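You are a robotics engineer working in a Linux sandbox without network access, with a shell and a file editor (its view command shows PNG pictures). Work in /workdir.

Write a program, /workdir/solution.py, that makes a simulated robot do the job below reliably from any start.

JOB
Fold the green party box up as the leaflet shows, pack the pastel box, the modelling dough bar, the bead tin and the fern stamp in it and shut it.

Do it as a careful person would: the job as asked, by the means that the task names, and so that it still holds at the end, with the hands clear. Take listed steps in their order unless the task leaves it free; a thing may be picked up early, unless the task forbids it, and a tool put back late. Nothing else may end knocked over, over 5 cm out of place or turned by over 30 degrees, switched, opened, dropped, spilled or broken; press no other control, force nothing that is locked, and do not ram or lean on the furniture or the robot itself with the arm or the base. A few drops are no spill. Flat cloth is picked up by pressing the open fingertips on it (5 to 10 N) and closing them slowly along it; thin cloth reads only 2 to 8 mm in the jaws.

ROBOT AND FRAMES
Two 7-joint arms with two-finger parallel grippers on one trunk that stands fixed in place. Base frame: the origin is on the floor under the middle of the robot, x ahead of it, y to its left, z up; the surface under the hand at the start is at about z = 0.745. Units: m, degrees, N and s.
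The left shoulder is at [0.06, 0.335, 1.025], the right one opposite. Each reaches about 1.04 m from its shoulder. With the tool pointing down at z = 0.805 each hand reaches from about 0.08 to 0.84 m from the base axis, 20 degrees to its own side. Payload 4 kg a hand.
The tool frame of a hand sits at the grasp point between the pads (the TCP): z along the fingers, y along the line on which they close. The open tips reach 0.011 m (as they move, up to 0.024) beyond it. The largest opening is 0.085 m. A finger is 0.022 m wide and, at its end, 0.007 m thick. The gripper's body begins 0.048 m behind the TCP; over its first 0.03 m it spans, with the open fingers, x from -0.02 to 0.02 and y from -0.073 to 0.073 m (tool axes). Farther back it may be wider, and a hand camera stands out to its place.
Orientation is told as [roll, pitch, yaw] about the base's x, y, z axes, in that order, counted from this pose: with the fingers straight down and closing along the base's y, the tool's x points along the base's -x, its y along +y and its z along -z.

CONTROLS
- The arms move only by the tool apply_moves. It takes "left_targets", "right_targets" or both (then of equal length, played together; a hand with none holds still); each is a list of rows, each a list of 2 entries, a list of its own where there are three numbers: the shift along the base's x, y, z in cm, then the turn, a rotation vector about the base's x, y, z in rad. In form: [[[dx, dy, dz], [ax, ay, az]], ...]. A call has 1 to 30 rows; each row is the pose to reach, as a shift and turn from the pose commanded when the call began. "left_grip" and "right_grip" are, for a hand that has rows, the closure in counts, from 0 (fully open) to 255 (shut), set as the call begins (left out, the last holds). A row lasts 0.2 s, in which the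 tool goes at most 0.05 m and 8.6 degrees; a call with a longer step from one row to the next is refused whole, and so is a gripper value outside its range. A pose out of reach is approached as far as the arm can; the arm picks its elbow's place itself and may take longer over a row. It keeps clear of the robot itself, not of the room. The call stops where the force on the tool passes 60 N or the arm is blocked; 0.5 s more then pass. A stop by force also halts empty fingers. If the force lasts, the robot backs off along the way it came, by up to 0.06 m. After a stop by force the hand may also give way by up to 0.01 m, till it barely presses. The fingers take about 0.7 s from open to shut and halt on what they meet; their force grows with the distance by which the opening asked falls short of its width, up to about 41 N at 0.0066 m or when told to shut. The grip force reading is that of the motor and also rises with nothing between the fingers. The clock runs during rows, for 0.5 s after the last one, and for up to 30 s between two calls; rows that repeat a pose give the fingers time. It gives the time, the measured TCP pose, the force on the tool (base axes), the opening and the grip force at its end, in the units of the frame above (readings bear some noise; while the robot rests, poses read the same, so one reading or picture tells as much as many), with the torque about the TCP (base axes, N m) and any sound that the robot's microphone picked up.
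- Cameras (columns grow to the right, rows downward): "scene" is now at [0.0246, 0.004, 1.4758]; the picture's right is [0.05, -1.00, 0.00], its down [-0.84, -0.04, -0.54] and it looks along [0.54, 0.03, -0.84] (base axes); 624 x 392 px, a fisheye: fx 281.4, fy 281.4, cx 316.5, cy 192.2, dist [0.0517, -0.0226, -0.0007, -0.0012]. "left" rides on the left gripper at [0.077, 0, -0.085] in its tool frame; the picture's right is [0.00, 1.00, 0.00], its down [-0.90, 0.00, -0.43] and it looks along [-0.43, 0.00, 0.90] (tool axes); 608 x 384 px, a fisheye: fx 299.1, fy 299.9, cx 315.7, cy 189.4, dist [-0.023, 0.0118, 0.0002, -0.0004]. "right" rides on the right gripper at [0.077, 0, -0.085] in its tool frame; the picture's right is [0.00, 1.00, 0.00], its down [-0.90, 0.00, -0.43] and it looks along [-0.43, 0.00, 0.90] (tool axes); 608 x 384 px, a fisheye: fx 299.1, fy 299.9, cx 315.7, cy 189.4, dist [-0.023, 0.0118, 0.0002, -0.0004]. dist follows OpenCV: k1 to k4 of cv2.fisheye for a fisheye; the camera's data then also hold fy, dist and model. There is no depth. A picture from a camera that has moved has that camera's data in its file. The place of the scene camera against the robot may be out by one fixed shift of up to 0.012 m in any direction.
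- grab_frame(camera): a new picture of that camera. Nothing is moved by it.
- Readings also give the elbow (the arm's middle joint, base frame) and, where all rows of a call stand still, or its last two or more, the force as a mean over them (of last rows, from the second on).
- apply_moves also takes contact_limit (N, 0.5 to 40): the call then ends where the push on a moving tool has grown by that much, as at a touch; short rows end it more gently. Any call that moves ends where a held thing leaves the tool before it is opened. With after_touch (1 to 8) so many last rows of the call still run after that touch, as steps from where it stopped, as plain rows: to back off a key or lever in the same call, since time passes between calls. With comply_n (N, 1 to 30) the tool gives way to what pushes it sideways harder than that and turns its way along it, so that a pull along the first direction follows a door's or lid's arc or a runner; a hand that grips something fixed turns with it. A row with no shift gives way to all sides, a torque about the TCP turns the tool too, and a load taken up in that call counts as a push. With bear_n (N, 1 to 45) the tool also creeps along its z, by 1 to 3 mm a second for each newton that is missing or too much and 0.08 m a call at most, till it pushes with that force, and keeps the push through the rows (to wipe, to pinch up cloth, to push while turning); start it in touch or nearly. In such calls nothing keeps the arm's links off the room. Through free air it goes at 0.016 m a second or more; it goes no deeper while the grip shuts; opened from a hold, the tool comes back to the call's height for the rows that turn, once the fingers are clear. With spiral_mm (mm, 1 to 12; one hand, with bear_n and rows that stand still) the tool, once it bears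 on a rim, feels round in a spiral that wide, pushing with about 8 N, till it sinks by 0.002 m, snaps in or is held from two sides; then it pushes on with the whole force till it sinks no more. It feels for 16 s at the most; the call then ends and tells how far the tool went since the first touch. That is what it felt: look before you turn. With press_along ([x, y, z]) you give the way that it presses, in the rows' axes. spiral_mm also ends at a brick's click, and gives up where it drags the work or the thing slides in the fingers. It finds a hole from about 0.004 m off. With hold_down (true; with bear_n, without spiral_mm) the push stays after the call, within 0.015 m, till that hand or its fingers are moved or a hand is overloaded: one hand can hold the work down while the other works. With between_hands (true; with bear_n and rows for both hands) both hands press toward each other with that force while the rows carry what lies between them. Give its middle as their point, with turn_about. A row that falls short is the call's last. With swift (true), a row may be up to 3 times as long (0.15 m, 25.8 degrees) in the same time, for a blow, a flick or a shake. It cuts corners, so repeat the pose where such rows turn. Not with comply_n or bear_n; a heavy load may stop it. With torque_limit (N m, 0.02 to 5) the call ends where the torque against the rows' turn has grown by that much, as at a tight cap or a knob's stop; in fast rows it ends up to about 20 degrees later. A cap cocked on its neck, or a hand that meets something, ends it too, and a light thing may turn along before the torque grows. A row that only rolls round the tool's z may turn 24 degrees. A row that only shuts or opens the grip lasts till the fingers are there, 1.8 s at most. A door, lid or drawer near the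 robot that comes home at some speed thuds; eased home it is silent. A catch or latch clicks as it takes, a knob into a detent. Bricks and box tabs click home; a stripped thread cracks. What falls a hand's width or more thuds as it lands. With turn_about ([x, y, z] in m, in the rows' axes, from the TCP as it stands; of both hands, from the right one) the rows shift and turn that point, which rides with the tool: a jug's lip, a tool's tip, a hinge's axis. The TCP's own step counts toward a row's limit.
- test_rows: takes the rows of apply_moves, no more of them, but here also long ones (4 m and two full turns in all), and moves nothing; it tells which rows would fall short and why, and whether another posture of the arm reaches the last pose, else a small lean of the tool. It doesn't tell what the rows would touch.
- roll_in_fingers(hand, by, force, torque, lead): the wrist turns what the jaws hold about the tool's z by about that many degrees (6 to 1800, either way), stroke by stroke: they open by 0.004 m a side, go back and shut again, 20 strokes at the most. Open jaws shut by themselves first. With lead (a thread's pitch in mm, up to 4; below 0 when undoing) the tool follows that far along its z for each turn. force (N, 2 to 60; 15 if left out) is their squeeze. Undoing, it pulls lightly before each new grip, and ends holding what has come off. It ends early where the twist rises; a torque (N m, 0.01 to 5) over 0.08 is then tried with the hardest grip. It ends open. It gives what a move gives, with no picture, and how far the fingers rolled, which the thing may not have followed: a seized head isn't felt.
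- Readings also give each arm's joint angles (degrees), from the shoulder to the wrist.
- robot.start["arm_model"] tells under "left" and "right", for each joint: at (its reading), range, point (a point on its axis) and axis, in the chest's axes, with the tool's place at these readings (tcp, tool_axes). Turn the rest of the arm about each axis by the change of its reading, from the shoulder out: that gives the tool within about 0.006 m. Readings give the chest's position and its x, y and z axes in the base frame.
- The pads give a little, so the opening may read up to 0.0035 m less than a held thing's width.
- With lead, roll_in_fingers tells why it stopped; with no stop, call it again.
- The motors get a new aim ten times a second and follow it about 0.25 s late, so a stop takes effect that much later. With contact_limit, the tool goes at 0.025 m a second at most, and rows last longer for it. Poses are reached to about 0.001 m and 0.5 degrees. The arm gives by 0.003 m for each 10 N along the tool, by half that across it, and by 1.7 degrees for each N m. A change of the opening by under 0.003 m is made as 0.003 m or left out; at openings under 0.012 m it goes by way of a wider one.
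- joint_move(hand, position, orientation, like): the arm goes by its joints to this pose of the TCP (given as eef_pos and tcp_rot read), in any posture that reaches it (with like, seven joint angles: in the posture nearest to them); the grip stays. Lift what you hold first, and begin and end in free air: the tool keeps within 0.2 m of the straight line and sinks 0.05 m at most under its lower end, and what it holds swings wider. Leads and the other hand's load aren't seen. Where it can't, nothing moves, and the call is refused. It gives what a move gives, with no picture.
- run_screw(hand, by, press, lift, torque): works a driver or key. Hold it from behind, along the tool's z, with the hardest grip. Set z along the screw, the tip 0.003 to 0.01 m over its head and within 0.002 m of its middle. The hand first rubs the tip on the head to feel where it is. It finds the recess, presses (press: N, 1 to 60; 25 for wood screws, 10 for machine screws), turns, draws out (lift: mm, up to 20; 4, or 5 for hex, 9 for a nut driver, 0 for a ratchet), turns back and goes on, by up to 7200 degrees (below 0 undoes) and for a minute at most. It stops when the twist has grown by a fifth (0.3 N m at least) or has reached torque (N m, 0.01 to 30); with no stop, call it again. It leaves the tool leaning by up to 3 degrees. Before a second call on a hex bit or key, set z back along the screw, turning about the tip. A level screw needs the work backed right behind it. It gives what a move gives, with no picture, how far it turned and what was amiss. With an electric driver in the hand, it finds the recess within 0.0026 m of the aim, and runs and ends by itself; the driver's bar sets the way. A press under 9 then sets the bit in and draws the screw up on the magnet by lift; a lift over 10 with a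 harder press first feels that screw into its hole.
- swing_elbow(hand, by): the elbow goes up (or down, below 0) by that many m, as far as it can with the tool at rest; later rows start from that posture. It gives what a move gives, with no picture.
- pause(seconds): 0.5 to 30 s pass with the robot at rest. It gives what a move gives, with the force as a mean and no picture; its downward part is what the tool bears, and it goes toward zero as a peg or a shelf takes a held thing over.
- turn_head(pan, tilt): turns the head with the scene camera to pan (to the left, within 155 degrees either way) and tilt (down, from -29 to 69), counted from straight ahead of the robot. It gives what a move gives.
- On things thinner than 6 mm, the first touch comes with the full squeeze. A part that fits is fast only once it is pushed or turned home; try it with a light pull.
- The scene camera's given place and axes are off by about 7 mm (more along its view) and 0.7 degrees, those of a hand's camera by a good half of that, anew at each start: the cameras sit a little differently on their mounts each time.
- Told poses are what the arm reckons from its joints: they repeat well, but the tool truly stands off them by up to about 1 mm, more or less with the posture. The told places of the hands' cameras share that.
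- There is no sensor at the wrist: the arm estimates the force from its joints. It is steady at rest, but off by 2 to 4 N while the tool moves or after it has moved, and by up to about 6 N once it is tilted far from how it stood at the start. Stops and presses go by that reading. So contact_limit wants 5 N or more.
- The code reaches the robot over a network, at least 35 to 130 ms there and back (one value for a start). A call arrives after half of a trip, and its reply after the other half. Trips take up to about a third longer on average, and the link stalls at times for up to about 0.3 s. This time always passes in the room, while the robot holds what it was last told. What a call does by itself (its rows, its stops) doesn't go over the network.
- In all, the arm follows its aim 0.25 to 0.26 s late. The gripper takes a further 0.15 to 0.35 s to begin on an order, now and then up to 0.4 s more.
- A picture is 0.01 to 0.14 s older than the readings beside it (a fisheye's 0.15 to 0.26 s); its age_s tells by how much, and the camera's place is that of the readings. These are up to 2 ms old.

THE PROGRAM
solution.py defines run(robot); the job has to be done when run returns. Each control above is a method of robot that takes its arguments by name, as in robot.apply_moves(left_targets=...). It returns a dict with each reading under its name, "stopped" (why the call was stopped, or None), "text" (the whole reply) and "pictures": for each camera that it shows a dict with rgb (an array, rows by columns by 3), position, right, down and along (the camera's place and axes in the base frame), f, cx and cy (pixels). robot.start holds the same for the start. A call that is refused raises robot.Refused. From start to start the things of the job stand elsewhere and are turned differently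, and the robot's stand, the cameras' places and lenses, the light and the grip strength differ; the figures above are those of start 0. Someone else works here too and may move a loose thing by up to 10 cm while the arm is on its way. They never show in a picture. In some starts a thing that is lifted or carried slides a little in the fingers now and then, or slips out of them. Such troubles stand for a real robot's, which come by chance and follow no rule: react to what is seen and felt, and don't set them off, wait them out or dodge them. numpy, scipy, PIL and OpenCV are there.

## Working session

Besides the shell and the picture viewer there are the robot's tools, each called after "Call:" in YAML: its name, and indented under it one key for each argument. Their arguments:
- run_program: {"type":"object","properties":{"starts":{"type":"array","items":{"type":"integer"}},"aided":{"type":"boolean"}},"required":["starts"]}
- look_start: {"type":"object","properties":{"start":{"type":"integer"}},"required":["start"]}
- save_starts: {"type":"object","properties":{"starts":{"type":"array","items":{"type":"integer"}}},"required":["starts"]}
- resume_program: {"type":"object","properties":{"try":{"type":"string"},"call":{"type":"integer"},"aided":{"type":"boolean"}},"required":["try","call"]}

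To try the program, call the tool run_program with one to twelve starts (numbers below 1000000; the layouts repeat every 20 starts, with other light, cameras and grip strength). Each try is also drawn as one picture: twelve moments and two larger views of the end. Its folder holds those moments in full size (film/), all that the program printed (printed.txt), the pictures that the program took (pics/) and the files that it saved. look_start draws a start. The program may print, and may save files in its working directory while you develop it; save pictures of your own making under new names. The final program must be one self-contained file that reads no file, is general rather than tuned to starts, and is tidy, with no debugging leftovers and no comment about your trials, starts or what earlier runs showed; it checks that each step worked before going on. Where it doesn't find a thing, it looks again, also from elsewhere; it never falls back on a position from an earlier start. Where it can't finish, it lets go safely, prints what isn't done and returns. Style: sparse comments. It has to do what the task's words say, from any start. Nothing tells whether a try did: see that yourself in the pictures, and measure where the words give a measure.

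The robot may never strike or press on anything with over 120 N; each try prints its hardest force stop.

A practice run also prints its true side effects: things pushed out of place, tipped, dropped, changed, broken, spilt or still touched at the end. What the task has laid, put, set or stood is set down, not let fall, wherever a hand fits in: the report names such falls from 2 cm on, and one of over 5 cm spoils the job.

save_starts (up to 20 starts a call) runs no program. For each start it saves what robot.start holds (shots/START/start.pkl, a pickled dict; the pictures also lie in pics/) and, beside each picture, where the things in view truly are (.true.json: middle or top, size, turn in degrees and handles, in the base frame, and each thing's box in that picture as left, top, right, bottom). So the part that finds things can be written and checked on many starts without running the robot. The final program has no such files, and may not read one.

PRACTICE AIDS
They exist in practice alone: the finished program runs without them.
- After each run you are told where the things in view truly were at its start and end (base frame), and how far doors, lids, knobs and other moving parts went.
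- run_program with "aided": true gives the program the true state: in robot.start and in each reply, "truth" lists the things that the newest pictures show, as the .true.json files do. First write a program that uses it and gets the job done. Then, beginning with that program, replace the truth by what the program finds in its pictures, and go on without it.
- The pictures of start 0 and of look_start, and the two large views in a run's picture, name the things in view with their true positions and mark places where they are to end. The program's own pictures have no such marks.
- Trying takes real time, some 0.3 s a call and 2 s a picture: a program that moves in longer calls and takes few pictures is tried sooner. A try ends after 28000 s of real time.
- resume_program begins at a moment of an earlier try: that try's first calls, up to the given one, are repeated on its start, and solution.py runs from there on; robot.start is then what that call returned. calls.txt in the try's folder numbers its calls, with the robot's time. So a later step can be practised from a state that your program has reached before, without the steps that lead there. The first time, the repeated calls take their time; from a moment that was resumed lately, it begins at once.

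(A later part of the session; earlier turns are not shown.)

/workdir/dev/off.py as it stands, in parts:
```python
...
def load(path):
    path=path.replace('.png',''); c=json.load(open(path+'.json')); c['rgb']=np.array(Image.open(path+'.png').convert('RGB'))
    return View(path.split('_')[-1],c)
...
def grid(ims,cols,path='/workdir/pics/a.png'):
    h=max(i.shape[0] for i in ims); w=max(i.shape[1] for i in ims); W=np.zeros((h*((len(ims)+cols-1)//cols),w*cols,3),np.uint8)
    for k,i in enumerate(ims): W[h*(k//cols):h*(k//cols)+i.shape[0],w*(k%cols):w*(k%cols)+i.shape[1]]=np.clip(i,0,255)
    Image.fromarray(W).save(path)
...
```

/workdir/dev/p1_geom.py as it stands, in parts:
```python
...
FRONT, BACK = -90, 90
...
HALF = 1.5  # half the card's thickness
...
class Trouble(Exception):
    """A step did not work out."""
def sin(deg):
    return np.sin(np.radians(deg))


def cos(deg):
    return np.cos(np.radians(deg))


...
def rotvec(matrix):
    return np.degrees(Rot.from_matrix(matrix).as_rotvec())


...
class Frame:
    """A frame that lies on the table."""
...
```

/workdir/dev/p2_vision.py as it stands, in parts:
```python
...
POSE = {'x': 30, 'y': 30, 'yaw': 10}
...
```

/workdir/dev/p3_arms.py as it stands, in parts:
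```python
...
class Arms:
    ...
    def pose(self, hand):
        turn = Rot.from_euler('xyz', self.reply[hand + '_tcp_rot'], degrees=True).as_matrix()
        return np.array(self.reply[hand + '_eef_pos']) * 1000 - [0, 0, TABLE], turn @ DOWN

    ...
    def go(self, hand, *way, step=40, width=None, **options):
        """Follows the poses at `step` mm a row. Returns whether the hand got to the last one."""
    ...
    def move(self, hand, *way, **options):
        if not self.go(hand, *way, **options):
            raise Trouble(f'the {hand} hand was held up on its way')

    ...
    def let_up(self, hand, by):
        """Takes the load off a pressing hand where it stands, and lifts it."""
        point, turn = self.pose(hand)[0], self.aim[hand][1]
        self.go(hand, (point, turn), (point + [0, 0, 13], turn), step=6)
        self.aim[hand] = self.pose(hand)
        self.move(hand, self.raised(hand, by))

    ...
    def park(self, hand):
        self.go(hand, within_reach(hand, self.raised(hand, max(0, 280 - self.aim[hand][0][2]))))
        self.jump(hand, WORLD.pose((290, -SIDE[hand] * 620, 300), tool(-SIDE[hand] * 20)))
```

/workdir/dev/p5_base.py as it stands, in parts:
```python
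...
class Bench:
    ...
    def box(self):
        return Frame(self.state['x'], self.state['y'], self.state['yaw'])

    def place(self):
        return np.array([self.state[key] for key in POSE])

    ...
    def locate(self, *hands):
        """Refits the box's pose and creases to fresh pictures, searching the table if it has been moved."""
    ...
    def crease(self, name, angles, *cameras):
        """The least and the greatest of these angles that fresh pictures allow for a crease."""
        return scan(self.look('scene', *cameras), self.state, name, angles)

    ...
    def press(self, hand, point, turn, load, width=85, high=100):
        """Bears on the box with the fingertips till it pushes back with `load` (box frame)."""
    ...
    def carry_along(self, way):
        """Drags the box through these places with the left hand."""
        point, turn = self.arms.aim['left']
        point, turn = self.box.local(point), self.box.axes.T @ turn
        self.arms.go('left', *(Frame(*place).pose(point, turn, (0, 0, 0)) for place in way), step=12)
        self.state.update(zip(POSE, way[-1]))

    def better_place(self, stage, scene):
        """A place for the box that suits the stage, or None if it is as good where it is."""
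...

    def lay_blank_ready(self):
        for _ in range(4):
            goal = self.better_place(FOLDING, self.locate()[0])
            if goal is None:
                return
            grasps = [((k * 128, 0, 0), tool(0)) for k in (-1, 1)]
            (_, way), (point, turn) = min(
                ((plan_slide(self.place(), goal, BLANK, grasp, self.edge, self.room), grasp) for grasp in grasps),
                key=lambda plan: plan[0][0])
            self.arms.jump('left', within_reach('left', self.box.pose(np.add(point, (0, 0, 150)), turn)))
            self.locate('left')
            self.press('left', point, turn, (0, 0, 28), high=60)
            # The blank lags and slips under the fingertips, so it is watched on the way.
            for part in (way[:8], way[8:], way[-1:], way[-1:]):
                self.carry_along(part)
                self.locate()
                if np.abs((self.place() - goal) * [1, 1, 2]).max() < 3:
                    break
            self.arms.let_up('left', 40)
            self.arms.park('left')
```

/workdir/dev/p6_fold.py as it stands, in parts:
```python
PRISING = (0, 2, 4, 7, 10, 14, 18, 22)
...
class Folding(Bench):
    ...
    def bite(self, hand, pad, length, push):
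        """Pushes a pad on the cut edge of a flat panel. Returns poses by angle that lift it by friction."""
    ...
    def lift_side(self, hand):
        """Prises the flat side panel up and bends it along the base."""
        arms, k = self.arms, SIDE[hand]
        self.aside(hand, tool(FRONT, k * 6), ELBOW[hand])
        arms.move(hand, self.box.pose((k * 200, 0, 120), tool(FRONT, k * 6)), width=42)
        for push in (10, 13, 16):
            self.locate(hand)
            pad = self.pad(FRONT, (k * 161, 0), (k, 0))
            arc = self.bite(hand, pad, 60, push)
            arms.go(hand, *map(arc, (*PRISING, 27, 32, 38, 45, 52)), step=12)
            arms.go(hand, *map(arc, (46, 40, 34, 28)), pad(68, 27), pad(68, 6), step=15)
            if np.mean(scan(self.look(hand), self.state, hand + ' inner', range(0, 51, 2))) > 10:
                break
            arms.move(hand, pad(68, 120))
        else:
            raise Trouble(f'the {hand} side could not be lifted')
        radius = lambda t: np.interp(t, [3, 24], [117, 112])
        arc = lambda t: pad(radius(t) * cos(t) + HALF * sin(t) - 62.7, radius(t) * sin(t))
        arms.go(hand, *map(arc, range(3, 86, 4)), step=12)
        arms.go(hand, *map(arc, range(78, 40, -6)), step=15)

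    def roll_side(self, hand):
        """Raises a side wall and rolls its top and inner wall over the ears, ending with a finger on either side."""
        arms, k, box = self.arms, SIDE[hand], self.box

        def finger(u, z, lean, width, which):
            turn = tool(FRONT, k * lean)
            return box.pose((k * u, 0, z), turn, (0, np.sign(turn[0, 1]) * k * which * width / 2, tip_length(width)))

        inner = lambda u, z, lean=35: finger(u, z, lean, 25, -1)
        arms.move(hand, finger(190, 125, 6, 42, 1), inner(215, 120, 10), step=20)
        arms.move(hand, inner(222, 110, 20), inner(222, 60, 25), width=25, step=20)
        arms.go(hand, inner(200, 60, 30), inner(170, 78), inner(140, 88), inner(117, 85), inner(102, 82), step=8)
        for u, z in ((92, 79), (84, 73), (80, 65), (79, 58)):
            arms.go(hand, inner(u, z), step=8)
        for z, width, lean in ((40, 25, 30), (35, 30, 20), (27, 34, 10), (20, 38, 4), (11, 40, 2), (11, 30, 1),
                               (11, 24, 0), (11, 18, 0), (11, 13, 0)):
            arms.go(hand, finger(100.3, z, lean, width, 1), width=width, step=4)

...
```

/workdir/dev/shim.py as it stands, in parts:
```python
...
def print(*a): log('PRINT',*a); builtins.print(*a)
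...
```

```bash
cd /workdir; grep -n -B6 -A6 -m1 "stops so far" runs/066_start12/log.txt | cut -c1-260; ./S 066 | grep -v "held thing" | cut -c1-220
```

```text
18-36 lay_blank_ready>press L (128 1 2) F(-2 3 17) w86 d(0,0,0.1)   
19-37 lay_blank_ready>press L (128 1 2) F(-0 3 23) w86 d(0,0,0.1)   
20-38 lay_blank_ready>press L (128 1 2) F(2 3 26) w86 d(0,0,0.1)   
21-39 lay_blank_ready>press L (128 1 2) F(1 2 30) w86 d(0,0,0.1)   
22-40 lay_blank_ready>carry_along L (86 -105 1) F(8 9 26) w86 d(2,-10,-38.5)   
23-42 LOCATE 1.00 [414.5 283.3 -37.3] d(1,0,-0.3) sd [0.5 0.4 0.1]  | 
24:43 lay_blank_ready>carry_along L (86 -112 3) F(1 3 4) w86 d(5,-18,-29.0)  sw47 n398 q[-9, 57, -59, 116, 70, 52, -2] !!FAIL stops so far: 1, the hardest at 60 N stopped in row 14 (left hand): the force on the tool passed its limit at 60 N (the readings are f
25-45 LOCATE 0.99 [406.8 266.8 -66.1] d(1,-0,-0.1) sd [0.4 0.5 0.2]  | 
26-46 lay_blank_ready>carry_along L (81 -101 3) F(2 3 6) w86 d(-5,-5,-4.0)    stops so far: 1, the hardest at 60 N
27-48 LOCATE 0.98 [399.7 270.2 -70.2] d(1,-0,0.1) sd [0.4 0.5 0.2]  | 
28-49 lay_blank_ready>carry_along L (50 -118 2) F(2 3 4) w86 d(-5,-0,-2.4)    stops so far: 1, the hardest at 60 N
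29-51 LOCATE 1.00 [397.3 276.  -72.5] d(1,0,-0.1) sd [0.4 0.5 0.1]  | 
30-52 lay_blank_ready L (61 -116 14) F(-1 2 0) w85 d(1,0,-0.1)    stops so far: 1, the hardest at 60 N
== 066_start12
 plan [412.4 293.5 1. ] -> [ 410. 260. -100.] edge 230.0 margins [20. 40.9 32.1]
43 lay_blank_ready>carry_along L (86 -112 3) F(1 3 4) w86 d(5,-18,-29.0) sw47 n398 q[-9, 57, -59, 116, 70, 52, -2] !!FAIL stops so far: 1, the hardest at 60 N stopped in 
 plan [397.2 276.1 -72.5] -> [ 410. 260. -100.] edge 230.0 margins [20. 40.9 32.1]
 plan [411.4 260.5 -99.3] -> None edge 230.0 margins [17.6 42.6 31.7]
PRINT Stopped: the left side could not be lifted. Not done: fold the tray, pack the favours, shut the lid.
306 let_go R (43 -3 46) F(2 1 -1) w12 d(3,-1,-0.3) sw60 n582 q[32, 68, -67, 76, 75, 69, 68] !!FAIL stops so far: 1, the hardest at 60 N
scans B:18..26(22) F:16..24(21) F:62..110(89) B:86..106(88) L:0..0(1) lbe:46..110(82) lfe:6..110(82) rbe:58..110(84) rfe:2..110(82) li:0..18(14) li:0..18(16) li:2..18(16)
locates
end L=1 lbe=82 lfe=82 li=16 lo=0 lt=2 rbe=84 rfe=82
== 066_start14
 plan [ 388.1 159.2 -104.9] -> [435. 228. -90.] edge 278.0 margins [20. 23. 28.5]
 plan [437.2 228.7 -90.9] -> None edge 278.0 margins [20. 24.6 32.6]
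 plan [439.9 231.3 -90.1] -> [430. 172. -90.] edge 278.0 margins [16. 89. 70.3]
 plan [430.2 172.5 -89.7] -> None edge 278.0 margins [16. 88.7 70. ]
441 ITEM bead right 0.65 [429.2 149.4 90. ] true box[25.7 2.4 85. ] tilt0 err(-2 -4 0)
PRINT The box is folded, packed and shut.
scans B:32..40(21) F:18..24(21) F:62..110(89) B:86..110(88) L:0..0(1) lbe:50..110(82) lfe:6..110(83) rbe:54..110(82) rfe:2..110(82) li:6..18(14) ri:6..18(13) T:38..110(50) L:34..110(91)
locates
end L=91 T=88 li=85 lw=104 rw=98
== 066_start15
 plan [ 408.5 113. -150.7] -> [ 410. 196. -100.] edge 222.0 margins [20. 48.9 25.4]
 plan [ 408. 196.8 -101.3] -> None edge 222.0 margins [24. 46.4 26.5]
PRINT Stopped: the left side could not be lifted. Not done: fold the tray, pack the favours, shut the lid.
280 let_go R (42 -1 48) F(1 -1 0) w12 d(2,0,0.4) sw60 n529 q[24, 65, -69, 88, 77, 68, 61] !!FAIL
scans B:16..22(21) F:20..26(21) F:54..110(92) B:86..106(88) L:0..0(1) lbe:58..110(83) lfe:6..110(82) rbe:62..110(82) rfe:6..110(82) li:0..20(16) li:0..18(18) li:2..18(19)
locates 253:0.78(-1,1,0.2) 266:0.78(-1,1,0.1)
end L=1 T=2 lbe=83 lfe=82 li=19 lo=0 lt=1 rbe=82 rfe=82
== 066_start16
 plan [ 521.6 260.5 -127.8] -> [510. 204. -75.] edge 374.0 margins [36. 10.2 14. ]
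 plan [508.4 201. -76.7] -> None edge 374.0 margins [32. 7.2 13.8]
PRINT Stopped: the tabs of the left wall did not click home. Not done: fold the tray, pack the favours, shut the lid.
scans B:16..28(22) F:22..26(23) F:50..110(90) B:86..110(88) L:-5..0(1) lbe:54..110(83) lfe:6..110(82) rbe:58..110(83) rfe:2..110(82) li:0..18(15) li:26..30(12)
locates
end L=1 T=2 lbe=79 lfe=79 li=12 lo=0 lt=0 rbe=83 rfe=82
== 066_start17
 plan [391.2 128.5 -84.6] -> [ 415. 196. -100.] edge 222.0 margins [20. 53.9 30.4]
 plan [413.6 193.7 -99.8] -> None edge 222.0 margins [20. 52.6 28.7]
100 crease_back>press L (-15 14 3) F(2 4 44) w85 d(0,1,-0.5)
289 R (33 0 34) F(3 -3 -1) w0 d(-2,0,-0.1) F=88 li=87 lt=93 sw60 n533 q[24, 66, -68, 88, 79, 65, 63] !!FAIL
352 L (-34 4 29) F(2 -3 1) w0 d(-2,0,-0.1) ri=90 rt=89 sw67 n327 q[-39, 65, -82, 128, 83, 58, 101] !!FAIL
 plan [415.6 193.1 -98.3] -> None edge 226.0 margins [147.8 112.9 53.7]
PRINT The box is folded, packed and shut.
scans B:16..40(21) F:16..24(20) F:50..110(89) B:86..110(88) L:0..0(1) lbe:46..110(83) lfe:2..110(82) rbe:50..110(82) rfe:2..110(82) li:0..18(16) li:4..18(18) ri:6..20(14) T:38..110(50) L:86..110(91)
locates 247:0.72(-2,-1,-0.1) 304:0.76(-2,0,-0.5)
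end L=91 T=89 lw=104 rw=98
== 066_start18
 plan [ 467.1 206.6 -107.8] -> [475. 196. -85.] edge 322.0 margins [36. 20.7 39.5]
 plan [473.8 195.1 -85.8] -> None edge 322.0 margins [40. 19.2 40. ]
 plan [473.8 197.1 -84.2] -> [430. 172. -90.] edge 318.0 margins [164. 49. 70.3]
 plan [430. 170.4 -89.8] -> None edge 318.0 margins [160. 48.8 71.7]
393 ITEM pastel right 0.76 [430.3 195.3 -6. ] true box[-28.5 0.8 86. ] tilt0 err(4 -1 -6)
416 ITEM dough right 0.79 [398.9 142.3 88. ] true box[ 24. -29.6 86. ] tilt0 err(4 -1 -1)
443 ITEM bead right 0.65 [430.5 142.1 84. ] true box[24.4 2.2 87. ] tilt0 err(4 -2 -6)
PRINT The box is folded, packed and shut.
scans B:18..40(22) F:20..24(22) F:58..110(90) B:86..110(88) L:-5..0(1) lbe:42..110(84) lfe:6..110(83) rbe:50..110(82) rfe:2..110(83) li:6..20(13) ri:10..18(14) T:38..110(50) L:86..110(91)
locates
end L=91 T=89 lw=104 rw=98
== 066_start19
 plan [452.1 191.3 -83.7] -> [440. 196. -90.] edge 274.0 margins [17.6 32. 34. ]
 plan [445.9 195.2 -87.2] -> [435. 196. -90.] edge 274.0 margins [20.8 27. 29.1]
 plan [439. 195.9 -88.8] -> None edge 274.0 margins [16. 31.4 30.9]
 plan [441. 197.8 -87.6] -> None edge 274.0 margins [116.8 99.9 45.1]
387 ITEM pastel scene 0.55 [ 511.5 -138.5 160. ] true box[338.5 55.8 17. ] tilt0 err(1 0 -7)
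455 ITEM bead right 0.70 [438.5 172.9 88. ] true box[24. 1. 79.] tilt1 err(1 -6 -5)
PRINT The box is folded, packed and shut.
scans B:16..18(21) F:20..24(21) F:66..110(88) B:86..106(89) L:0..0(1) lbe:42..110(83) lfe:6..110(83) rbe:62..110(82) rfe:6..110(86) li:4..18(14) ri:8..20(14) T:38..110(51) L:86..110(91)
locates
end L=91 T=88 lw=104 rw=98
== 066_start8
 plan [526.2 238.1 -97.1] -> [515. 236. -90.] edge 374.0 margins [12. 7. 8.6]
 plan [514.6 236.6 -89.5] -> None edge 374.0 margins [12. 6.8 8.3]
PRINT Stopped: the tabs of the left wall did not click home. Not done: fold the tray, pack the favours, shut the lid.
scans B:16..22(22) F:22..26(24) F:58..110(90) B:86..110(88) L:-5..0(1) lbe:50..110(83) lfe:6..110(83) rbe:54..110(82) rfe:2..110(82) li:0..18(15) li:28..34(12)
locates
end L=1 T=2 lbe=78 lfe=78 li=12 lo=0 lt=0 rbe=82 rfe=82
```

```bash
cd /workdir; sed -n 24p runs/066_start12/log.txt; sed -n 38,48p runs/066_start12/calls.txt | cut -c1-200; ls runs/066_start12/pics | head -12; python3 - <<'E'
exec(open('dev/off.py').read())
fs=sorted(glob.glob('runs/066_start12/pics/*scene.png'))[2:8]
print(fs); grid([np.array(Image.open(f).convert('RGB')) for f in fs[:4]],2)
P=pickle.load(open('runs/066_start12/poses.pkl','rb'))
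for w,h,way,wd in P:
    if 'carry' in w: print([ (np.round(p).tolist(), round(np.degrees(np.arctan2(R[1,0],R[0,0])))) for p,R in way]); 
E
```

```text
43 lay_blank_ready>carry_along L (86 -112 3) F(1 3 4) w86 d(5,-18,-29.0)  sw47 n398 q[-9, 57, -59, 116, 70, 52, -2] !!FAIL stops so far: 1, the hardest at 60 N stopped in row 14 (left hand): the force on the tool passed its limit at 60 N (the readings are from after the stop); the commanded pose is now the me
38 65.6 s apply_moves
39 66.4 s apply_moves
40 70.2 s apply_moves
41 71.2 s pause
42 71.3 s grab_frame
43 74.6 s apply_moves
44 75.7 s pause
45 75.8 s grab_frame
46 78.0 s apply_moves
47 79.0 s pause
48 79.1 s grab_frame
000_left.json
000_left.png
000_right.json
000_right.png
000_scene.json
000_scene.png
011_scene.json
011_scene.png
013_scene.json
013_scene.png
018_left.json
018_left.png
['runs/066_start12/pics/013_scene.png', 'runs/066_start12/pics/034_scene.png', 'runs/066_start12/pics/039_scene.png', 'runs/066_start12/pics/051_scene.png', 'runs/066_start12/pics/054_scene.png', 'runs/066_start12/pics/057_scene.png']
[([122.0, -14.0, -2.0], -6), ([120.0, -29.0, -2.0], -13), ([116.0, -45.0, -2.0], -19), ([111.0, -59.0, -2.0], -25), ([104.0, -73.0, -2.0], -32), ([96.0, -87.0, -2.0], -38), ([87.0, -99.0, -2.0], -44), ([77.0, -110.0, -2.0], -50)]
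[([108.0, -78.0, -2.0], -31), ([101.0, -91.0, -2.0], -37), ([92.0, -103.0, -2.0], -43), ([83.0, -114.0, -2.0], -50), ([73.0, -124.0, -2.0], -56), ([62.0, -132.0, -2.0], -62), ([50.0, -139.0, -2.0], -69), ([38.0, -144.0, -2.0], -75)]
[([81.0, -101.0, 14.0], -57)]
[([50.0, -118.0, 14.0], -83)]
[([-128.0, 4.0, 4.0], -2), ([-126.0, 8.0, 4.0], -3), ([-125.0, 12.0, 4.0], -5), ([-123.0, 17.0, 4.0], -7), ([-122.0, 21.0, 4.0], -9), ([-120.0, 25.0, 4.0], -10), ([-118.0, 30.0, 4.0], -12), ([-116.0, 34.0, 4.0], -14)]
[([-125.0, 26.0, 4.0], -7), ([-123.0, 30.0, 4.0], -8), ([-121.0, 35.0, 4.0], -10), ([-119.0, 39.0, 4.0], -12), ([-117.0, 43.0, 4.0], -13), ([-115.0, 48.0, 4.0], -15), ([-113.0, 52.0, 4.0], -17), ([-110.0, 56.0, 4.0], -19)]
[([-122.0, 23.0, 4.0], -9)]
```

View /workdir/pics/a.png

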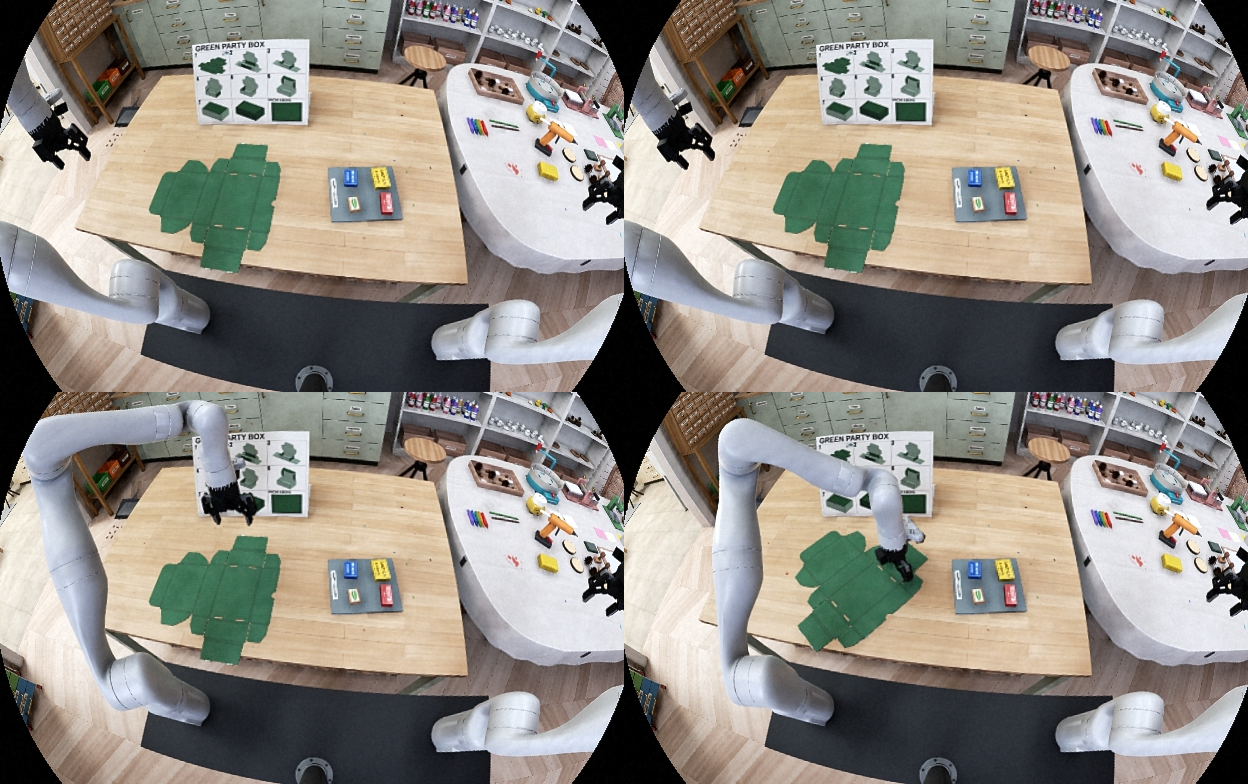

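```bash
cd /workdir; python3 - <<'E'
def sub(f,a,b):
    s=open(f).read(); assert s.count(a)==1,(f,a,s.count(a)); open(f,'w').write(s.replace(a,b))
sub('dev/p5_base.py','''            self.press('left', point, turn, (0, 0, 28), high=60)
            # The blank lags and slips under the fingertips, so it is watched on the way.
            for part in (way[:8], way[8:], way[-1:], way[-1:]):
                self.carry_along(part)
                self.locate()
                if np.abs((self.place() - goal) * [1, 1, 2]).max() < 3:
                    break
            self.arms.let_up('left', 40)
            self.arms.park('left')
''','''            self.drag_blank(way, point, turn)
            self.arms.park('left')
''')
sub('dev/p5_base.py','''    def lay_blank_ready(self):
''','''    def drag_blank(self, way, point, turn):
        """The blank lags and twists under the fingertips, so it is watched on the way and taken anew as needed."""
        arms, pressing = self.arms, False
        for part in (*np.split(way, 4), way[-1:], way[-1:]):
            if not pressing:
                self.press('left', point, turn, (0, 0, 28), high=40)
            pressing = self.carry_along(part)
            self.locate()
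            if np.abs((self.place() - way[-1]) * [1, 1, 2]).max() < 3:
                break
            if not pressing or abs(rotvec(self.box.axes @ turn @ arms.aim['left'][1].T)[2]) > 12:
                arms.let_up('left', 10)
                pressing = False
        arms.let_up('left', 40)

    def lay_blank_ready(self):
''')
sub('dev/p5_base.py','''        self.arms.go('left', *(Frame(*place).pose(point, turn, (0, 0, 0)) for place in way), step=12)
        self.state.update(zip(POSE, way[-1]))
''','''        self.state.update(zip(POSE, way[-1]))
        return self.arms.go('left', *(Frame(*place).pose(point, turn, (0, 0, 0)) for place in way), step=12)
''')
s=open('dev/p6_fold.py').read()
a=s.index("        for push in (10, 13, 16):"); b=s.index("    def roll_side")
s=s[:a]+'''        radius = lambda t: np.interp(t, [3, 24], [117, 112])
        for push in (10, 12, 14):
            self.locate(hand)
            pad = self.pad(FRONT, (k * 161, 0), (k, 0))
            arc = self.bite(hand, pad, 60, push)
            arms.go(hand, *map(arc, (*PRISING, 27, 32, 38, 45, 52)), step=12)
            arms.go(hand, *map(arc, (46, 40, 34, 28)), pad(68, 27), pad(68, 6), step=15)
            arc = lambda t: pad(radius(t) * cos(t) + HALF * sin(t) - 62.7, radius(t) * sin(t))
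            arms.go(hand, *map(arc, range(3, 86, 4)), step=12)
            arms.go(hand, *map(arc, range(78, 40, -6)), step=15)
            arms.move(hand, pad(29, 125), step=20)
            if self.crease(hand + ' wall', range(0, 71, 4), hand)[1] > 30:
                return
        raise Trouble(f'the {hand} side could not be lifted')

'''+s[b:]
s=s.replace("arms.move(hand, finger(190, 125, 6, 42, 1), inner(215, 120, 10), step=20)","arms.move(hand, inner(215, 120, 10), step=20)")
open('dev/p6_fold.py','w').write(s)
E
./B; grep -n "scan" runs/066_start17/log.txt | cut -c1-120
```

```text
1428 solution.py
64:103  scan back (16.0, 40.0) ['scene', 'left'] 
74:117  scan front (16.0, 24.0) ['scene', 'right'] 
81:131  scan front (50.0, 110.0) ['scene', 'right'] 
101:157  scan back (86.0, 110.0) ['scene', 'left'] 
102:159  scan lid (0.0, 0.0) ['scene'] 
111:173  scan left back ear (46.0, 110.0) ['scene', 'left'] 
116:180  scan left front ear (2.0, 110.0) ['scene', 'left'] 
136:205  scan right back ear (50.0, 110.0) ['scene', 'right'] 
141:212  scan right front ear (2.0, 110.0) ['scene', 'right'] 
169:243  scan left inner (0.0, 18.0) ['left'] 
178:255  scan left inner (4.0, 18.0) ['left'] 
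232:313  scan right inner (6.0, 20.0) ['right'] 
406:517  scan flap (38.0, 110.0) ['scene', 'right'] 
426:543  scan lid (86.0, 110.0) ['scene', 'right'] 
```

Call:
run_program:
  starts: [8,12,15,16,4,11,3]
  aided: true

```text
start 8: the program ran to its end; ended at 1024 s after 600 calls; force stops 0; side effects: none; picture: runs/067_start8/film.png
truly, at the start (base frame, m): green party box middle [0.525, 0.24, 0.746], turned -97.0 degrees; pastel box middle [0.553, -0.14, 0.762], turned 81.0 degrees; green party box inside top [0.529, 0.239, 0.748], turned -97.0 degrees; modelling dough bar middle [0.568, -0.051, 0.763], turned 74.0 degrees; bead tin middle [0.643, -0.162, 0.762], turned 73.0 degrees; fern stamp middle [0.662, -0.071, 0.763], turned 84.0 degrees; party favours board middle [0.615, -0.11, 0.749], turned 78.0 degrees; green party box right inner wall middle [0.501, 0.048, 0.746], turned to 0.0 degrees (shut 90.0, open 0.0); green party box front wall middle [0.435, 0.251, 0.746], turned to 0.0 degrees (shut 90.0, open 0.0); green party box left front ear middle [0.451, 0.372, 0.746], turned to -0.0 degrees (shut 90.0, open 0.0); green party box right wall top middle [0.505, 0.08, 0.746], turned to 0.0 degrees (shut 90.0, open 0.0); green party box left outer wall middle [0.541, 0.367, 0.746], turned to 0.0 degrees (shut 90.0, open 0.0); green party box left wall top middle [0.545, 0.4, 0.746], turned to 0.0 degrees (shut 90.0, open 0.0); green party box right front ear middle [0.421, 0.13, 0.746], turned to -0.0 degrees (shut 90.0, open 0.0); green party box back wall middle [0.615, 0.229, 0.746], turned to -0.0 degrees (shut 90.0, open 0.0); green party box right outer wall middle [0.509, 0.113, 0.746], turned to 0.0 degrees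 (shut 90.0, open 0.0)
truly, at the end (base frame, m): green party box middle [0.453, 0.167, 0.746], turned -89.0 degrees; pastel box middle [0.475, 0.206, 0.756], turned 1.0 degrees; green party box inside top [0.457, 0.167, 0.748], turned -89.0 degrees; modelling dough bar middle [0.422, 0.132, 0.757], turned 91.0 degrees; bead tin middle [0.477, 0.133, 0.756], turned 91.0 degrees; fern stamp middle [0.416, 0.21, 0.757], turned 91.0 degrees
truly, parts that move: green party box right inner wall turns from 90 (shut) to 0 (open) degrees: 0 at the start, 0 to 109.2 on the way, 92.8 at the end; green party box front wall turns from 90 (shut) to 0 (open) degrees: 0 at the start, 0 to 150.4 on the way, 89.3 at the end; green party box left front ear turns from 90 (shut) to 0 (open) degrees: -0 at the start, -43.1 to 162.4 on the way, 89.5 at the end; green party box right wall top turns from 90 (shut) to 0 (open) degrees: 0 at the start, -0.2 to 98.3 on the way, 86.5 at the end; green party box left outer wall turns from 90 (shut) to 0 (open) degrees: 0 at the start, -0.1 to 90.5 on the way, 89.6 at the end; green party box left wall top turns from 90 (shut) to 0 (open) degrees: 0 at the start, -0.4 to 98.3 on the way, 93.5 at the end; green party box right front ear turns from 90 (shut) to 0 (open) degrees: -0 at the start, -43.1 to 160.8 on the way, 89.5 at the end; green party box back wall turns from 90 (shut) to 0 (open) degrees: -0 at the start, -0 to 148 on the way, 91 at the end
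The box is folded, packed and shut.

start 12: the program ran to its end; ended at 1008 s after 594 calls; force stops 0; side effects: none; picture: runs/067_start12/film.png
truly, at the start (base frame, m): green party box middle [0.413, 0.293, 0.746], turned 1.0 degrees; pastel box middle [0.531, -0.136, 0.762], turned -169.0 degrees; green party box inside top [0.413, 0.297, 0.748], turned 1.0 degrees; modelling dough bar middle [0.442, -0.153, 0.763], turned -176.0 degrees; bead tin middle [0.52, -0.044, 0.762], turned -177.0 degrees; fern stamp middle [0.428, -0.058, 0.763], turned -166.0 degrees; green party box right wall top middle [0.574, 0.295, 0.746], turned to 0.0 degrees (shut 90.0, open 0.0); green party box right back ear middle [0.534, 0.384, 0.746], turned to 0.0 degrees (shut 90.0, open 0.0); green party box right outer wall middle [0.541, 0.295, 0.746], turned to 0.0 degrees (shut 90.0, open 0.0); green party box right inner wall middle [0.606, 0.296, 0.746], turned to 0.0 degrees (shut 90.0, open 0.0); party favours board middle [0.481, -0.088, 0.749], turned -172.0 degrees; green party box right lid wing middle [0.519, 0.476, 0.746], turned to 0.0 degrees (shut 90.0, open 0.0); green party box right front ear middle [0.537, 0.205, 0.746], turned to -0.0 degrees (shut 90.0, open 0.0); green party box back wall middle [0.412, 0.384, 0.746], turned to -0.0 degrees (shut 90.0, open 0.0); party box leaflet middle [0.827, 0.334, 0.878], turned -86.0 degrees; green party box lid middle [0.41, 0.473, 0.746], turned to 0.0 degrees (shut 90.0, open 0.0)
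truly, at the end (base frame, m): green party box middle [0.432, 0.208, 0.746], turned -91.0 degrees; pastel box middle [0.455, 0.248, 0.756], turned 180.0 degrees; green party box inside top [0.436, 0.208, 0.748], turned -91.0 degrees; modelling dough bar middle [0.403, 0.175, 0.757], turned -91.0 degrees; bead tin middle [0.454, 0.174, 0.756], turned 90.0 degrees; fern stamp middle [0.396, 0.252, 0.757], turned -90.0 degrees; green party box left wall top middle [0.433, 0.303, 0.805], turned to 91.8 degrees (shut 90.0, open 0.0)
truly, parts that move: green party box right wall top turns from 90 (shut) to 0 (open) degrees: 0 at the start, -0.3 to 98.3 on the way, 87.4 at the end; green party box right back ear turns from 90 (shut) to 0 (open) degrees: 0 at the start, -33.2 to 160 on the way, 89.5 at the end; green party box right outer wall turns from 90 (shut) to 0 (open) degrees: 0 at the start, -0.2 to 90.4 on the way, 89.5 at the end; green party box right inner wall turns from 90 (shut) to 0 (open) degrees: 0 at the start, 0 to 109.9 on the way, 91.9 at the end; green party box right lid wing turns from 90 (shut) to 0 (open) degrees: 0 at the start, 0 to 172 on the way, 98.1 at the end; green party box right front ear turns from 90 (shut) to 0 (open) degrees: -0 at the start, -43.8 to 160.2 on the way, 89.5 at the end; green party box back wall turns from 90 (shut) to 0 (open) degrees: -0 at the start, -0 to 149.3 on the way, 91.1 at the end; green party box lid turns from 90 (shut) to 0 (open) degrees: 0 at the start, -4.3 to 91 on the way, 91 at the end
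The box is folded, packed and shut.

start 15: the program ran to its end; ended at 994 s after 588 calls; force stops 0; side effects: none; picture: runs/067_start15/film.png
truly, at the start (base frame, m): green party box middle [0.41, 0.113, 0.746], turned -151.0 degrees; pastel box middle [0.534, -0.346, 0.762], turned -161.0 degrees; green party box inside top [0.412, 0.11, 0.748], turned -151.0 degrees; modelling dough bar middle [0.449, -0.374, 0.763], turned -168.0 degrees; bead tin middle [0.512, -0.256, 0.762], turned -169.0 degrees; fern stamp middle [0.422, -0.282, 0.763], turned -158.0 degrees; green party box back wall middle [0.454, 0.034, 0.746], turned to -0.0 degrees (shut 90.0, open 0.0); green party box left back ear middle [0.56, 0.095, 0.746], turned to 0.0 degrees (shut 90.0, open 0.0); green party box left outer wall middle [0.521, 0.176, 0.746], turned to 0.0 degrees (shut 90.0, open 0.0); party favours board middle [0.479, -0.305, 0.749], turned -164.0 degrees; green party box lid middle [0.498, -0.044, 0.746], turned to 0.0 degrees (shut 90.0, open 0.0); green party box front wall middle [0.365, 0.192, 0.746], turned to 0.0 degrees (shut 90.0, open 0.0); green party box left wall top middle [0.55, 0.192, 0.746], turned to 0.0 degrees (shut 90.0, open 0.0); green party box right back ear middle [0.347, -0.025, 0.746], turned to 0.0 degrees (shut 90.0, open 0.0); green party box right outer wall middle [0.298, 0.051, 0.746], turned to 0.0 degrees (shut 90.0, open 0.0); green party box left lid wing middle [0.594, 0.008, 0.746], turned to 0.0 degrees (shut 90.0, open 0.0)
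truly, at the end (base frame, m): green party box middle [0.417, 0.194, 0.746], turned -102.0 degrees; pastel box middle [0.447, 0.228, 0.756], turned 167.0 degrees; green party box inside top [0.421, 0.193, 0.748], turned -102.0 degrees; modelling dough bar middle [0.38, 0.167, 0.757], turned -102.0 degrees; bead tin middle [0.433, 0.157, 0.756], turned -102.0 degrees; fern stamp middle [0.39, 0.243, 0.757], turned -103.0 degrees; green party box left wall top middle [0.437, 0.287, 0.805], turned to 90.9 degrees (shut 90.0, open 0.0)
truly, parts that move: green party box back wall turns from 90 (shut) to 0 (open) degrees: -0 at the start, -0 to 148.1 on the way, 91.2 at the end; green party box left back ear turns from 90 (shut) to 0 (open) degrees: 0 at the start, -13 to 161.1 on the way, 89.5 at the end; green party box left outer wall turns from 90 (shut) to 0 (open) degrees: 0 at the start, -0.1 to 90.6 on the way, 89.5 at the end; green party box lid turns from 90 (shut) to 0 (open) degrees: 0 at the start, -5.3 to 90.9 on the way, 90.9 at the end; green party box front wall turns from 90 (shut) to 0 (open) degrees: 0 at the start, 0 to 152.7 on the way, 89.1 at the end; green party box left wall top turns from 90 (shut) to 0 (open) degrees: 0 at the start, -0.3 to 98.3 on the way, 90.9 at the end; green party box right back ear turns from 90 (shut) to 0 (open) degrees: 0 at the start, -27.9 to 159 on the way, 89.5 at the end; green party box right outer wall turns from 90 (shut) to 0 (open) degrees: 0 at the start, -0.1 to 90.4 on the way, 89.5 at the end
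The box is folded, packed and shut.

start 16: the program ran to its end; ended at 972 s after 582 calls; force stops 0; side effects: none; picture: runs/067_start16/film.png
truly, at the start (base frame, m): green party box middle [0.521, 0.26, 0.746], turned -128.0 degrees; pastel box middle [0.542, -0.228, 0.762], turned -172.0 degrees; green party box inside top [0.524, 0.257, 0.748], turned -128.0 degrees; modelling dough bar middle [0.452, -0.24, 0.763], turned -179.0 degrees; bead tin middle [0.536, -0.136, 0.762], turned -180.0 degrees; fern stamp middle [0.444, -0.144, 0.763], turned -169.0 degrees; green party box right outer wall middle [0.443, 0.158, 0.746], turned to -0.0 degrees (shut 90.0, open 0.0); green party box right wall top middle [0.423, 0.132, 0.746], turned to -0.0 degrees (shut 90.0, open 0.0); green party box right inner wall middle [0.403, 0.107, 0.746], turned to 0.0 degrees (shut 90.0, open 0.0); party favours board middle [0.495, -0.177, 0.749], turned -175.0 degrees; green party box right front ear middle [0.375, 0.217, 0.746], turned to 0.0 degrees (shut 90.0, open 0.0); green party box right back ear middle [0.518, 0.108, 0.746], turned to 0.0 degrees (shut 90.0, open 0.0); green party box front wall middle [0.449, 0.315, 0.746], turned to 0.0 degrees (shut 90.0, open 0.0); green party box back wall middle [0.593, 0.204, 0.746], turned to -0.0 degrees (shut 90.0, open 0.0); green party box right lid wing middle [0.599, 0.063, 0.746], turned to 0.0 degrees (shut 90.0, open 0.0); green party box lid middle [0.664, 0.15, 0.746], turned to 0.0 degrees (shut 90.0, open 0.0)
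truly, at the end (base frame, m): green party box middle [0.456, 0.168, 0.746], turned -90.0 degrees; pastel box middle [0.479, 0.209, 0.756], turned -180.0 degrees; green party box inside top [0.46, 0.168, 0.748], turned -90.0 degrees; modelling dough bar middle [0.427, 0.134, 0.757], turned -90.0 degrees; bead tin middle [0.479, 0.135, 0.756], turned -90.0 degrees; fern stamp middle [0.421, 0.211, 0.757], turned -90.0 degrees
truly, parts that move: green party box right outer wall turns from 90 (shut) to 0 (open) degrees: -0 at the start, -0 to 90.4 on the way, 89.5 at the end; green party box right wall top turns from 90 (shut) to 0 (open) degrees: -0 at the start, -0.3 to 99.3 on the way, 86.3 at the end; green party box right inner wall turns from 90 (shut) to 0 (open) degrees: 0 at the start, 0 to 109.7 on the way, 93 at the end; green party box right front ear turns from 90 (shut) to 0 (open) degrees: 0 at the start, -48.9 to 161.2 on the way, 89.5 at the end; green party box right back ear turns from 90 (shut) to 0 (open) degrees: 0 at the start, -28.2 to 160.6 on the way, 89.5 at the end; green party box front wall turns from 90 (shut) to 0 (open) degrees: 0 at the start, 0 to 152 on the way, 89.2 at the end; green party box back wall turns from 90 (shut) to 0 (open) degrees: -0 at the start, -0 to 148.1 on the way, 91.1 at the end; green party box right lid wing turns from 90 (shut) to 0 (open) degrees: 0 at the start, 0 to 172 on the way, 98.2 at the end
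The box is folded, packed and shut.

start 4: the program ran to its end; ended at 1005 s after 583 calls; force stops 0; side effects: favours board was pushed out of place; picture: runs/067_start4/film.png
truly, at the start (base frame, m): green party box middle [0.412, 0.331, 0.746], turned -67.0 degrees; pastel box middle [0.579, -0.038, 0.762], turned -141.0 degrees; green party box inside top [0.415, 0.333, 0.748], turned -67.0 degrees; modelling dough bar middle [0.508, -0.093, 0.763], turned -148.0 degrees; bead tin middle [0.527, 0.039, 0.762], turned -149.0 degrees; fern stamp middle [0.452, -0.015, 0.763], turned -138.0 degrees; party favours board middle [0.513, -0.018, 0.749], turned -144.0 degrees; green party box back wall middle [0.496, 0.366, 0.746], turned to -0.0 degrees (shut 90.0, open 0.0); green party box lid middle [0.578, 0.4, 0.746], turned to 0.0 degrees (shut 90.0, open 0.0); green party box left back ear middle [0.448, 0.478, 0.746], turned to 0.0 degrees (shut 90.0, open 0.0); green party box left lid wing middle [0.538, 0.501, 0.746], turned to 0.0 degrees (shut 90.0, open 0.0); green party box left outer wall middle [0.363, 0.449, 0.746], turned to 0.0 degrees (shut 90.0, open 0.0); green party box right back ear middle [0.541, 0.252, 0.746], turned to 0.0 degrees (shut 90.0, open 0.0); green party box right lid wing middle [0.621, 0.3, 0.746], turned to 0.0 degrees (shut 90.0, open 0.0); green party box left wall top middle [0.35, 0.48, 0.746], turned to 0.0 degrees (shut 90.0, open 0.0); green party box right inner wall middle [0.486, 0.153, 0.746], turned to 0.0 degrees (shut 90.0, open 0.0)
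truly, at the end (base frame, m): green party box middle [0.386, 0.187, 0.746], turned -101.0 degrees; pastel box middle [0.417, 0.223, 0.756], turned 170.0 degrees; green party box inside top [0.39, 0.186, 0.748], turned -101.0 degrees; modelling dough bar middle [0.352, 0.159, 0.757], turned -100.0 degrees; bead tin middle [0.403, 0.149, 0.756], turned -100.0 degrees; fern stamp middle [0.361, 0.235, 0.757], turned 80.0 degrees; green party box left wall top middle [0.404, 0.28, 0.805], turned to 93.8 degrees (shut 90.0, open 0.0)
truly, parts that move: green party box back wall turns from 90 (shut) to 0 (open) degrees: -0 at the start, -0 to 148.9 on the way, 91.2 at the end; green party box lid turns from 90 (shut) to 0 (open) degrees: 0 at the start, -4.7 to 91 on the way, 90.9 at the end; green party box left back ear turns from 90 (shut) to 0 (open) degrees: 0 at the start, -14.5 to 160.8 on the way, 89.5 at the end; green party box left lid wing turns from 90 (shut) to 0 (open) degrees: 0 at the start, 0 to 172 on the way, 103.2 at the end; green party box left outer wall turns from 90 (shut) to 0 (open) degrees: 0 at the start, -0.1 to 90.8 on the way, 89.6 at the end; green party box right back ear turns from 90 (shut) to 0 (open) degrees: 0 at the start, -31.4 to 160.6 on the way, 89.5 at the end; green party box right lid wing turns from 90 (shut) to 0 (open) degrees: 0 at the start, 0 to 172 on the way, 98.7 at the end; green party box left wall top turns from 90 (shut) to 0 (open) degrees: 0 at the start, -0.4 to 97.3 on the way, 93.8 at the end
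The box is folded, packed and shut.

start 11: the program ran to its end; ended at 947 s after 547 calls; force stops 0; side effects: none; picture: runs/067_start11/film.png
truly, at the start (base frame, m): green party box middle [0.397, 0.294, 0.746], turned -100.0 degrees; pastel box middle [0.444, -0.101, 0.762], turned -26.0 degrees; green party box inside top [0.401, 0.294, 0.748], turned -100.0 degrees; modelling dough bar middle [0.524, -0.142, 0.763], turned -33.0 degrees; bead tin middle [0.396, -0.182, 0.762], turned -34.0 degrees; fern stamp middle [0.478, -0.226, 0.763], turned -23.0 degrees; green party box back wall middle [0.487, 0.278, 0.746], turned to -0.0 degrees (shut 90.0, open 0.0); green party box lid middle [0.575, 0.263, 0.746], turned to 0.0 degrees (shut 90.0, open 0.0); green party box right back ear middle [0.464, 0.158, 0.746], turned to 0.0 degrees (shut 90.0, open 0.0); green party box left back ear middle [0.507, 0.399, 0.746], turned to 0.0 degrees (shut 90.0, open 0.0); green party box right outer wall middle [0.375, 0.168, 0.746], turned to 0.0 degrees (shut 90.0, open 0.0); green party box right lid wing middle [0.557, 0.155, 0.746], turned to 0.0 degrees (shut 90.0, open 0.0); green party box left outer wall middle [0.42, 0.42, 0.746], turned to 0.0 degrees (shut 90.0, open 0.0); green party box left lid wing middle [0.595, 0.369, 0.746], turned to 0.0 degrees (shut 90.0, open 0.0); green party box front wall middle [0.308, 0.31, 0.746], turned to 0.0 degrees (shut 90.0, open 0.0); green party box right wall top middle [0.369, 0.136, 0.746], turned to 0.0 degrees (shut 90.0, open 0.0)
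truly, at the end (base frame, m): green party box middle [0.435, 0.169, 0.746], turned -90.0 degrees; pastel box middle [0.455, 0.211, 0.756], turned 0.0 degrees; green party box inside top [0.439, 0.169, 0.748], turned -90.0 degrees; modelling dough bar middle [0.405, 0.136, 0.757], turned 89.0 degrees; bead tin middle [0.457, 0.137, 0.756], turned -90.0 degrees; fern stamp middle [0.399, 0.214, 0.757], turned 90.0 degrees
truly, parts that move: green party box back wall turns from 90 (shut) to 0 (open) degrees: -0 at the start, -0 to 149 on the way, 91.1 at the end; green party box lid turns from 90 (shut) to 0 (open) degrees: 0 at the start, -4.7 to 91.1 on the way, 91 at the end; green party box right back ear turns from 90 (shut) to 0 (open) degrees: 0 at the start, -31.9 to 159.8 on the way, 89.5 at the end; green party box left back ear turns from 90 (shut) to 0 (open) degrees: 0 at the start, -14.8 to 160.1 on the way, 89.5 at the end; green party box right outer wall turns from 90 (shut) to 0 (open) degrees: 0 at the start, -0.1 to 90.4 on the way, 89.5 at the end; green party box right lid wing turns from 90 (shut) to 0 (open) degrees: 0 at the start, 0 to 172 on the way, 98.2 at the end; green party box left outer wall turns from 90 (shut) to 0 (open) degrees: 0 at the start, 0 to 91.2 on the way, 89.6 at the end; green party box left lid wing turns from 90 (shut) to 0 (open) degrees: 0 at the start, 0 to 172 on the way, 103.2 at the end
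The box is folded, packed and shut.

start 3: the program ran to its end; ended at 1014 s after 591 calls; force stops 0; side effects: none; picture: runs/067_start3/film.png
truly, at the start (base frame, m): green party box middle [0.486, 0.32, 0.746], turned -170.0 degrees; pastel box middle [0.494, -0.185, 0.762], turned 115.0 degrees; green party box inside top [0.487, 0.316, 0.748], turned -170.0 degrees; modelling dough bar middle [0.458, -0.102, 0.763], turned 108.0 degrees; bead tin middle [0.582, -0.153, 0.762], turned 107.0 degrees; fern stamp middle [0.547, -0.067, 0.763], turned 118.0 degrees; green party box back wall middle [0.502, 0.23, 0.746], turned to -0.0 degrees (shut 90.0, open 0.0); party favours board middle [0.53, -0.125, 0.749], turned 112.0 degrees; green party box lid middle [0.516, 0.142, 0.746], turned to 0.0 degrees (shut 90.0, open 0.0); green party box right back ear middle [0.381, 0.211, 0.746], turned to 0.0 degrees (shut 90.0, open 0.0); green party box left back ear middle [0.622, 0.252, 0.746], turned to 0.0 degrees (shut 90.0, open 0.0); green party box right lid wing middle [0.409, 0.123, 0.746], turned to 0.0 degrees (shut 90.0, open 0.0); green party box right outer wall middle [0.36, 0.299, 0.746], turned to 0.0 degrees (shut 90.0, open 0.0); green party box left lid wing middle [0.624, 0.159, 0.746], turned to 0.0 degrees (shut 90.0, open 0.0); green party box left outer wall middle [0.613, 0.342, 0.746], turned to 0.0 degrees (shut 90.0, open 0.0); green party box right wall top middle [0.328, 0.293, 0.746], turned to 0.0 degrees (shut 90.0, open 0.0)
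truly, at the end (base frame, m): green party box middle [0.43, 0.17, 0.746], turned -90.0 degrees; pastel box middle [0.452, 0.211, 0.756], turned 180.0 degrees; green party box inside top [0.434, 0.17, 0.748], turned -90.0 degrees; modelling dough bar middle [0.402, 0.135, 0.757], turned 90.0 degrees; bead tin middle [0.455, 0.138, 0.756], turned 91.0 degrees; fern stamp middle [0.396, 0.214, 0.757], turned 90.0 degrees
truly, parts that move: green party box back wall turns from 90 (shut) to 0 (open) degrees: -0 at the start, -0 to 148.2 on the way, 91.2 at the end; green party box lid turns from 90 (shut) to 0 (open) degrees: 0 at the start, -5 to 91 on the way, 90.9 at the end; green party box right back ear turns from 90 (shut) to 0 (open) degrees: 0 at the start, -28.5 to 159.4 on the way, 89.5 at the end; green party box left back ear turns from 90 (shut) to 0 (open) degrees: 0 at the start, -13.2 to 158.7 on the way, 89.5 at the end; green party box right lid wing turns from 90 (shut) to 0 (open) degrees: 0 at the start, 0 to 172 on the way, 98.2 at the end; green party box right outer wall turns from 90 (shut) to 0 (open) degrees: 0 at the start, -0.1 to 90.4 on the way, 89.5 at the end; green party box left lid wing turns from 90 (shut) to 0 (open) degrees: 0 at the start, 0 to 172 on the way, 103.2 at the end; green party box left outer wall turns from 90 (shut) to 0 (open) degrees: 0 at the start, -0.1 to 90.4 on the way, 89.6 at the end
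The box is folded, packed and shut.
```

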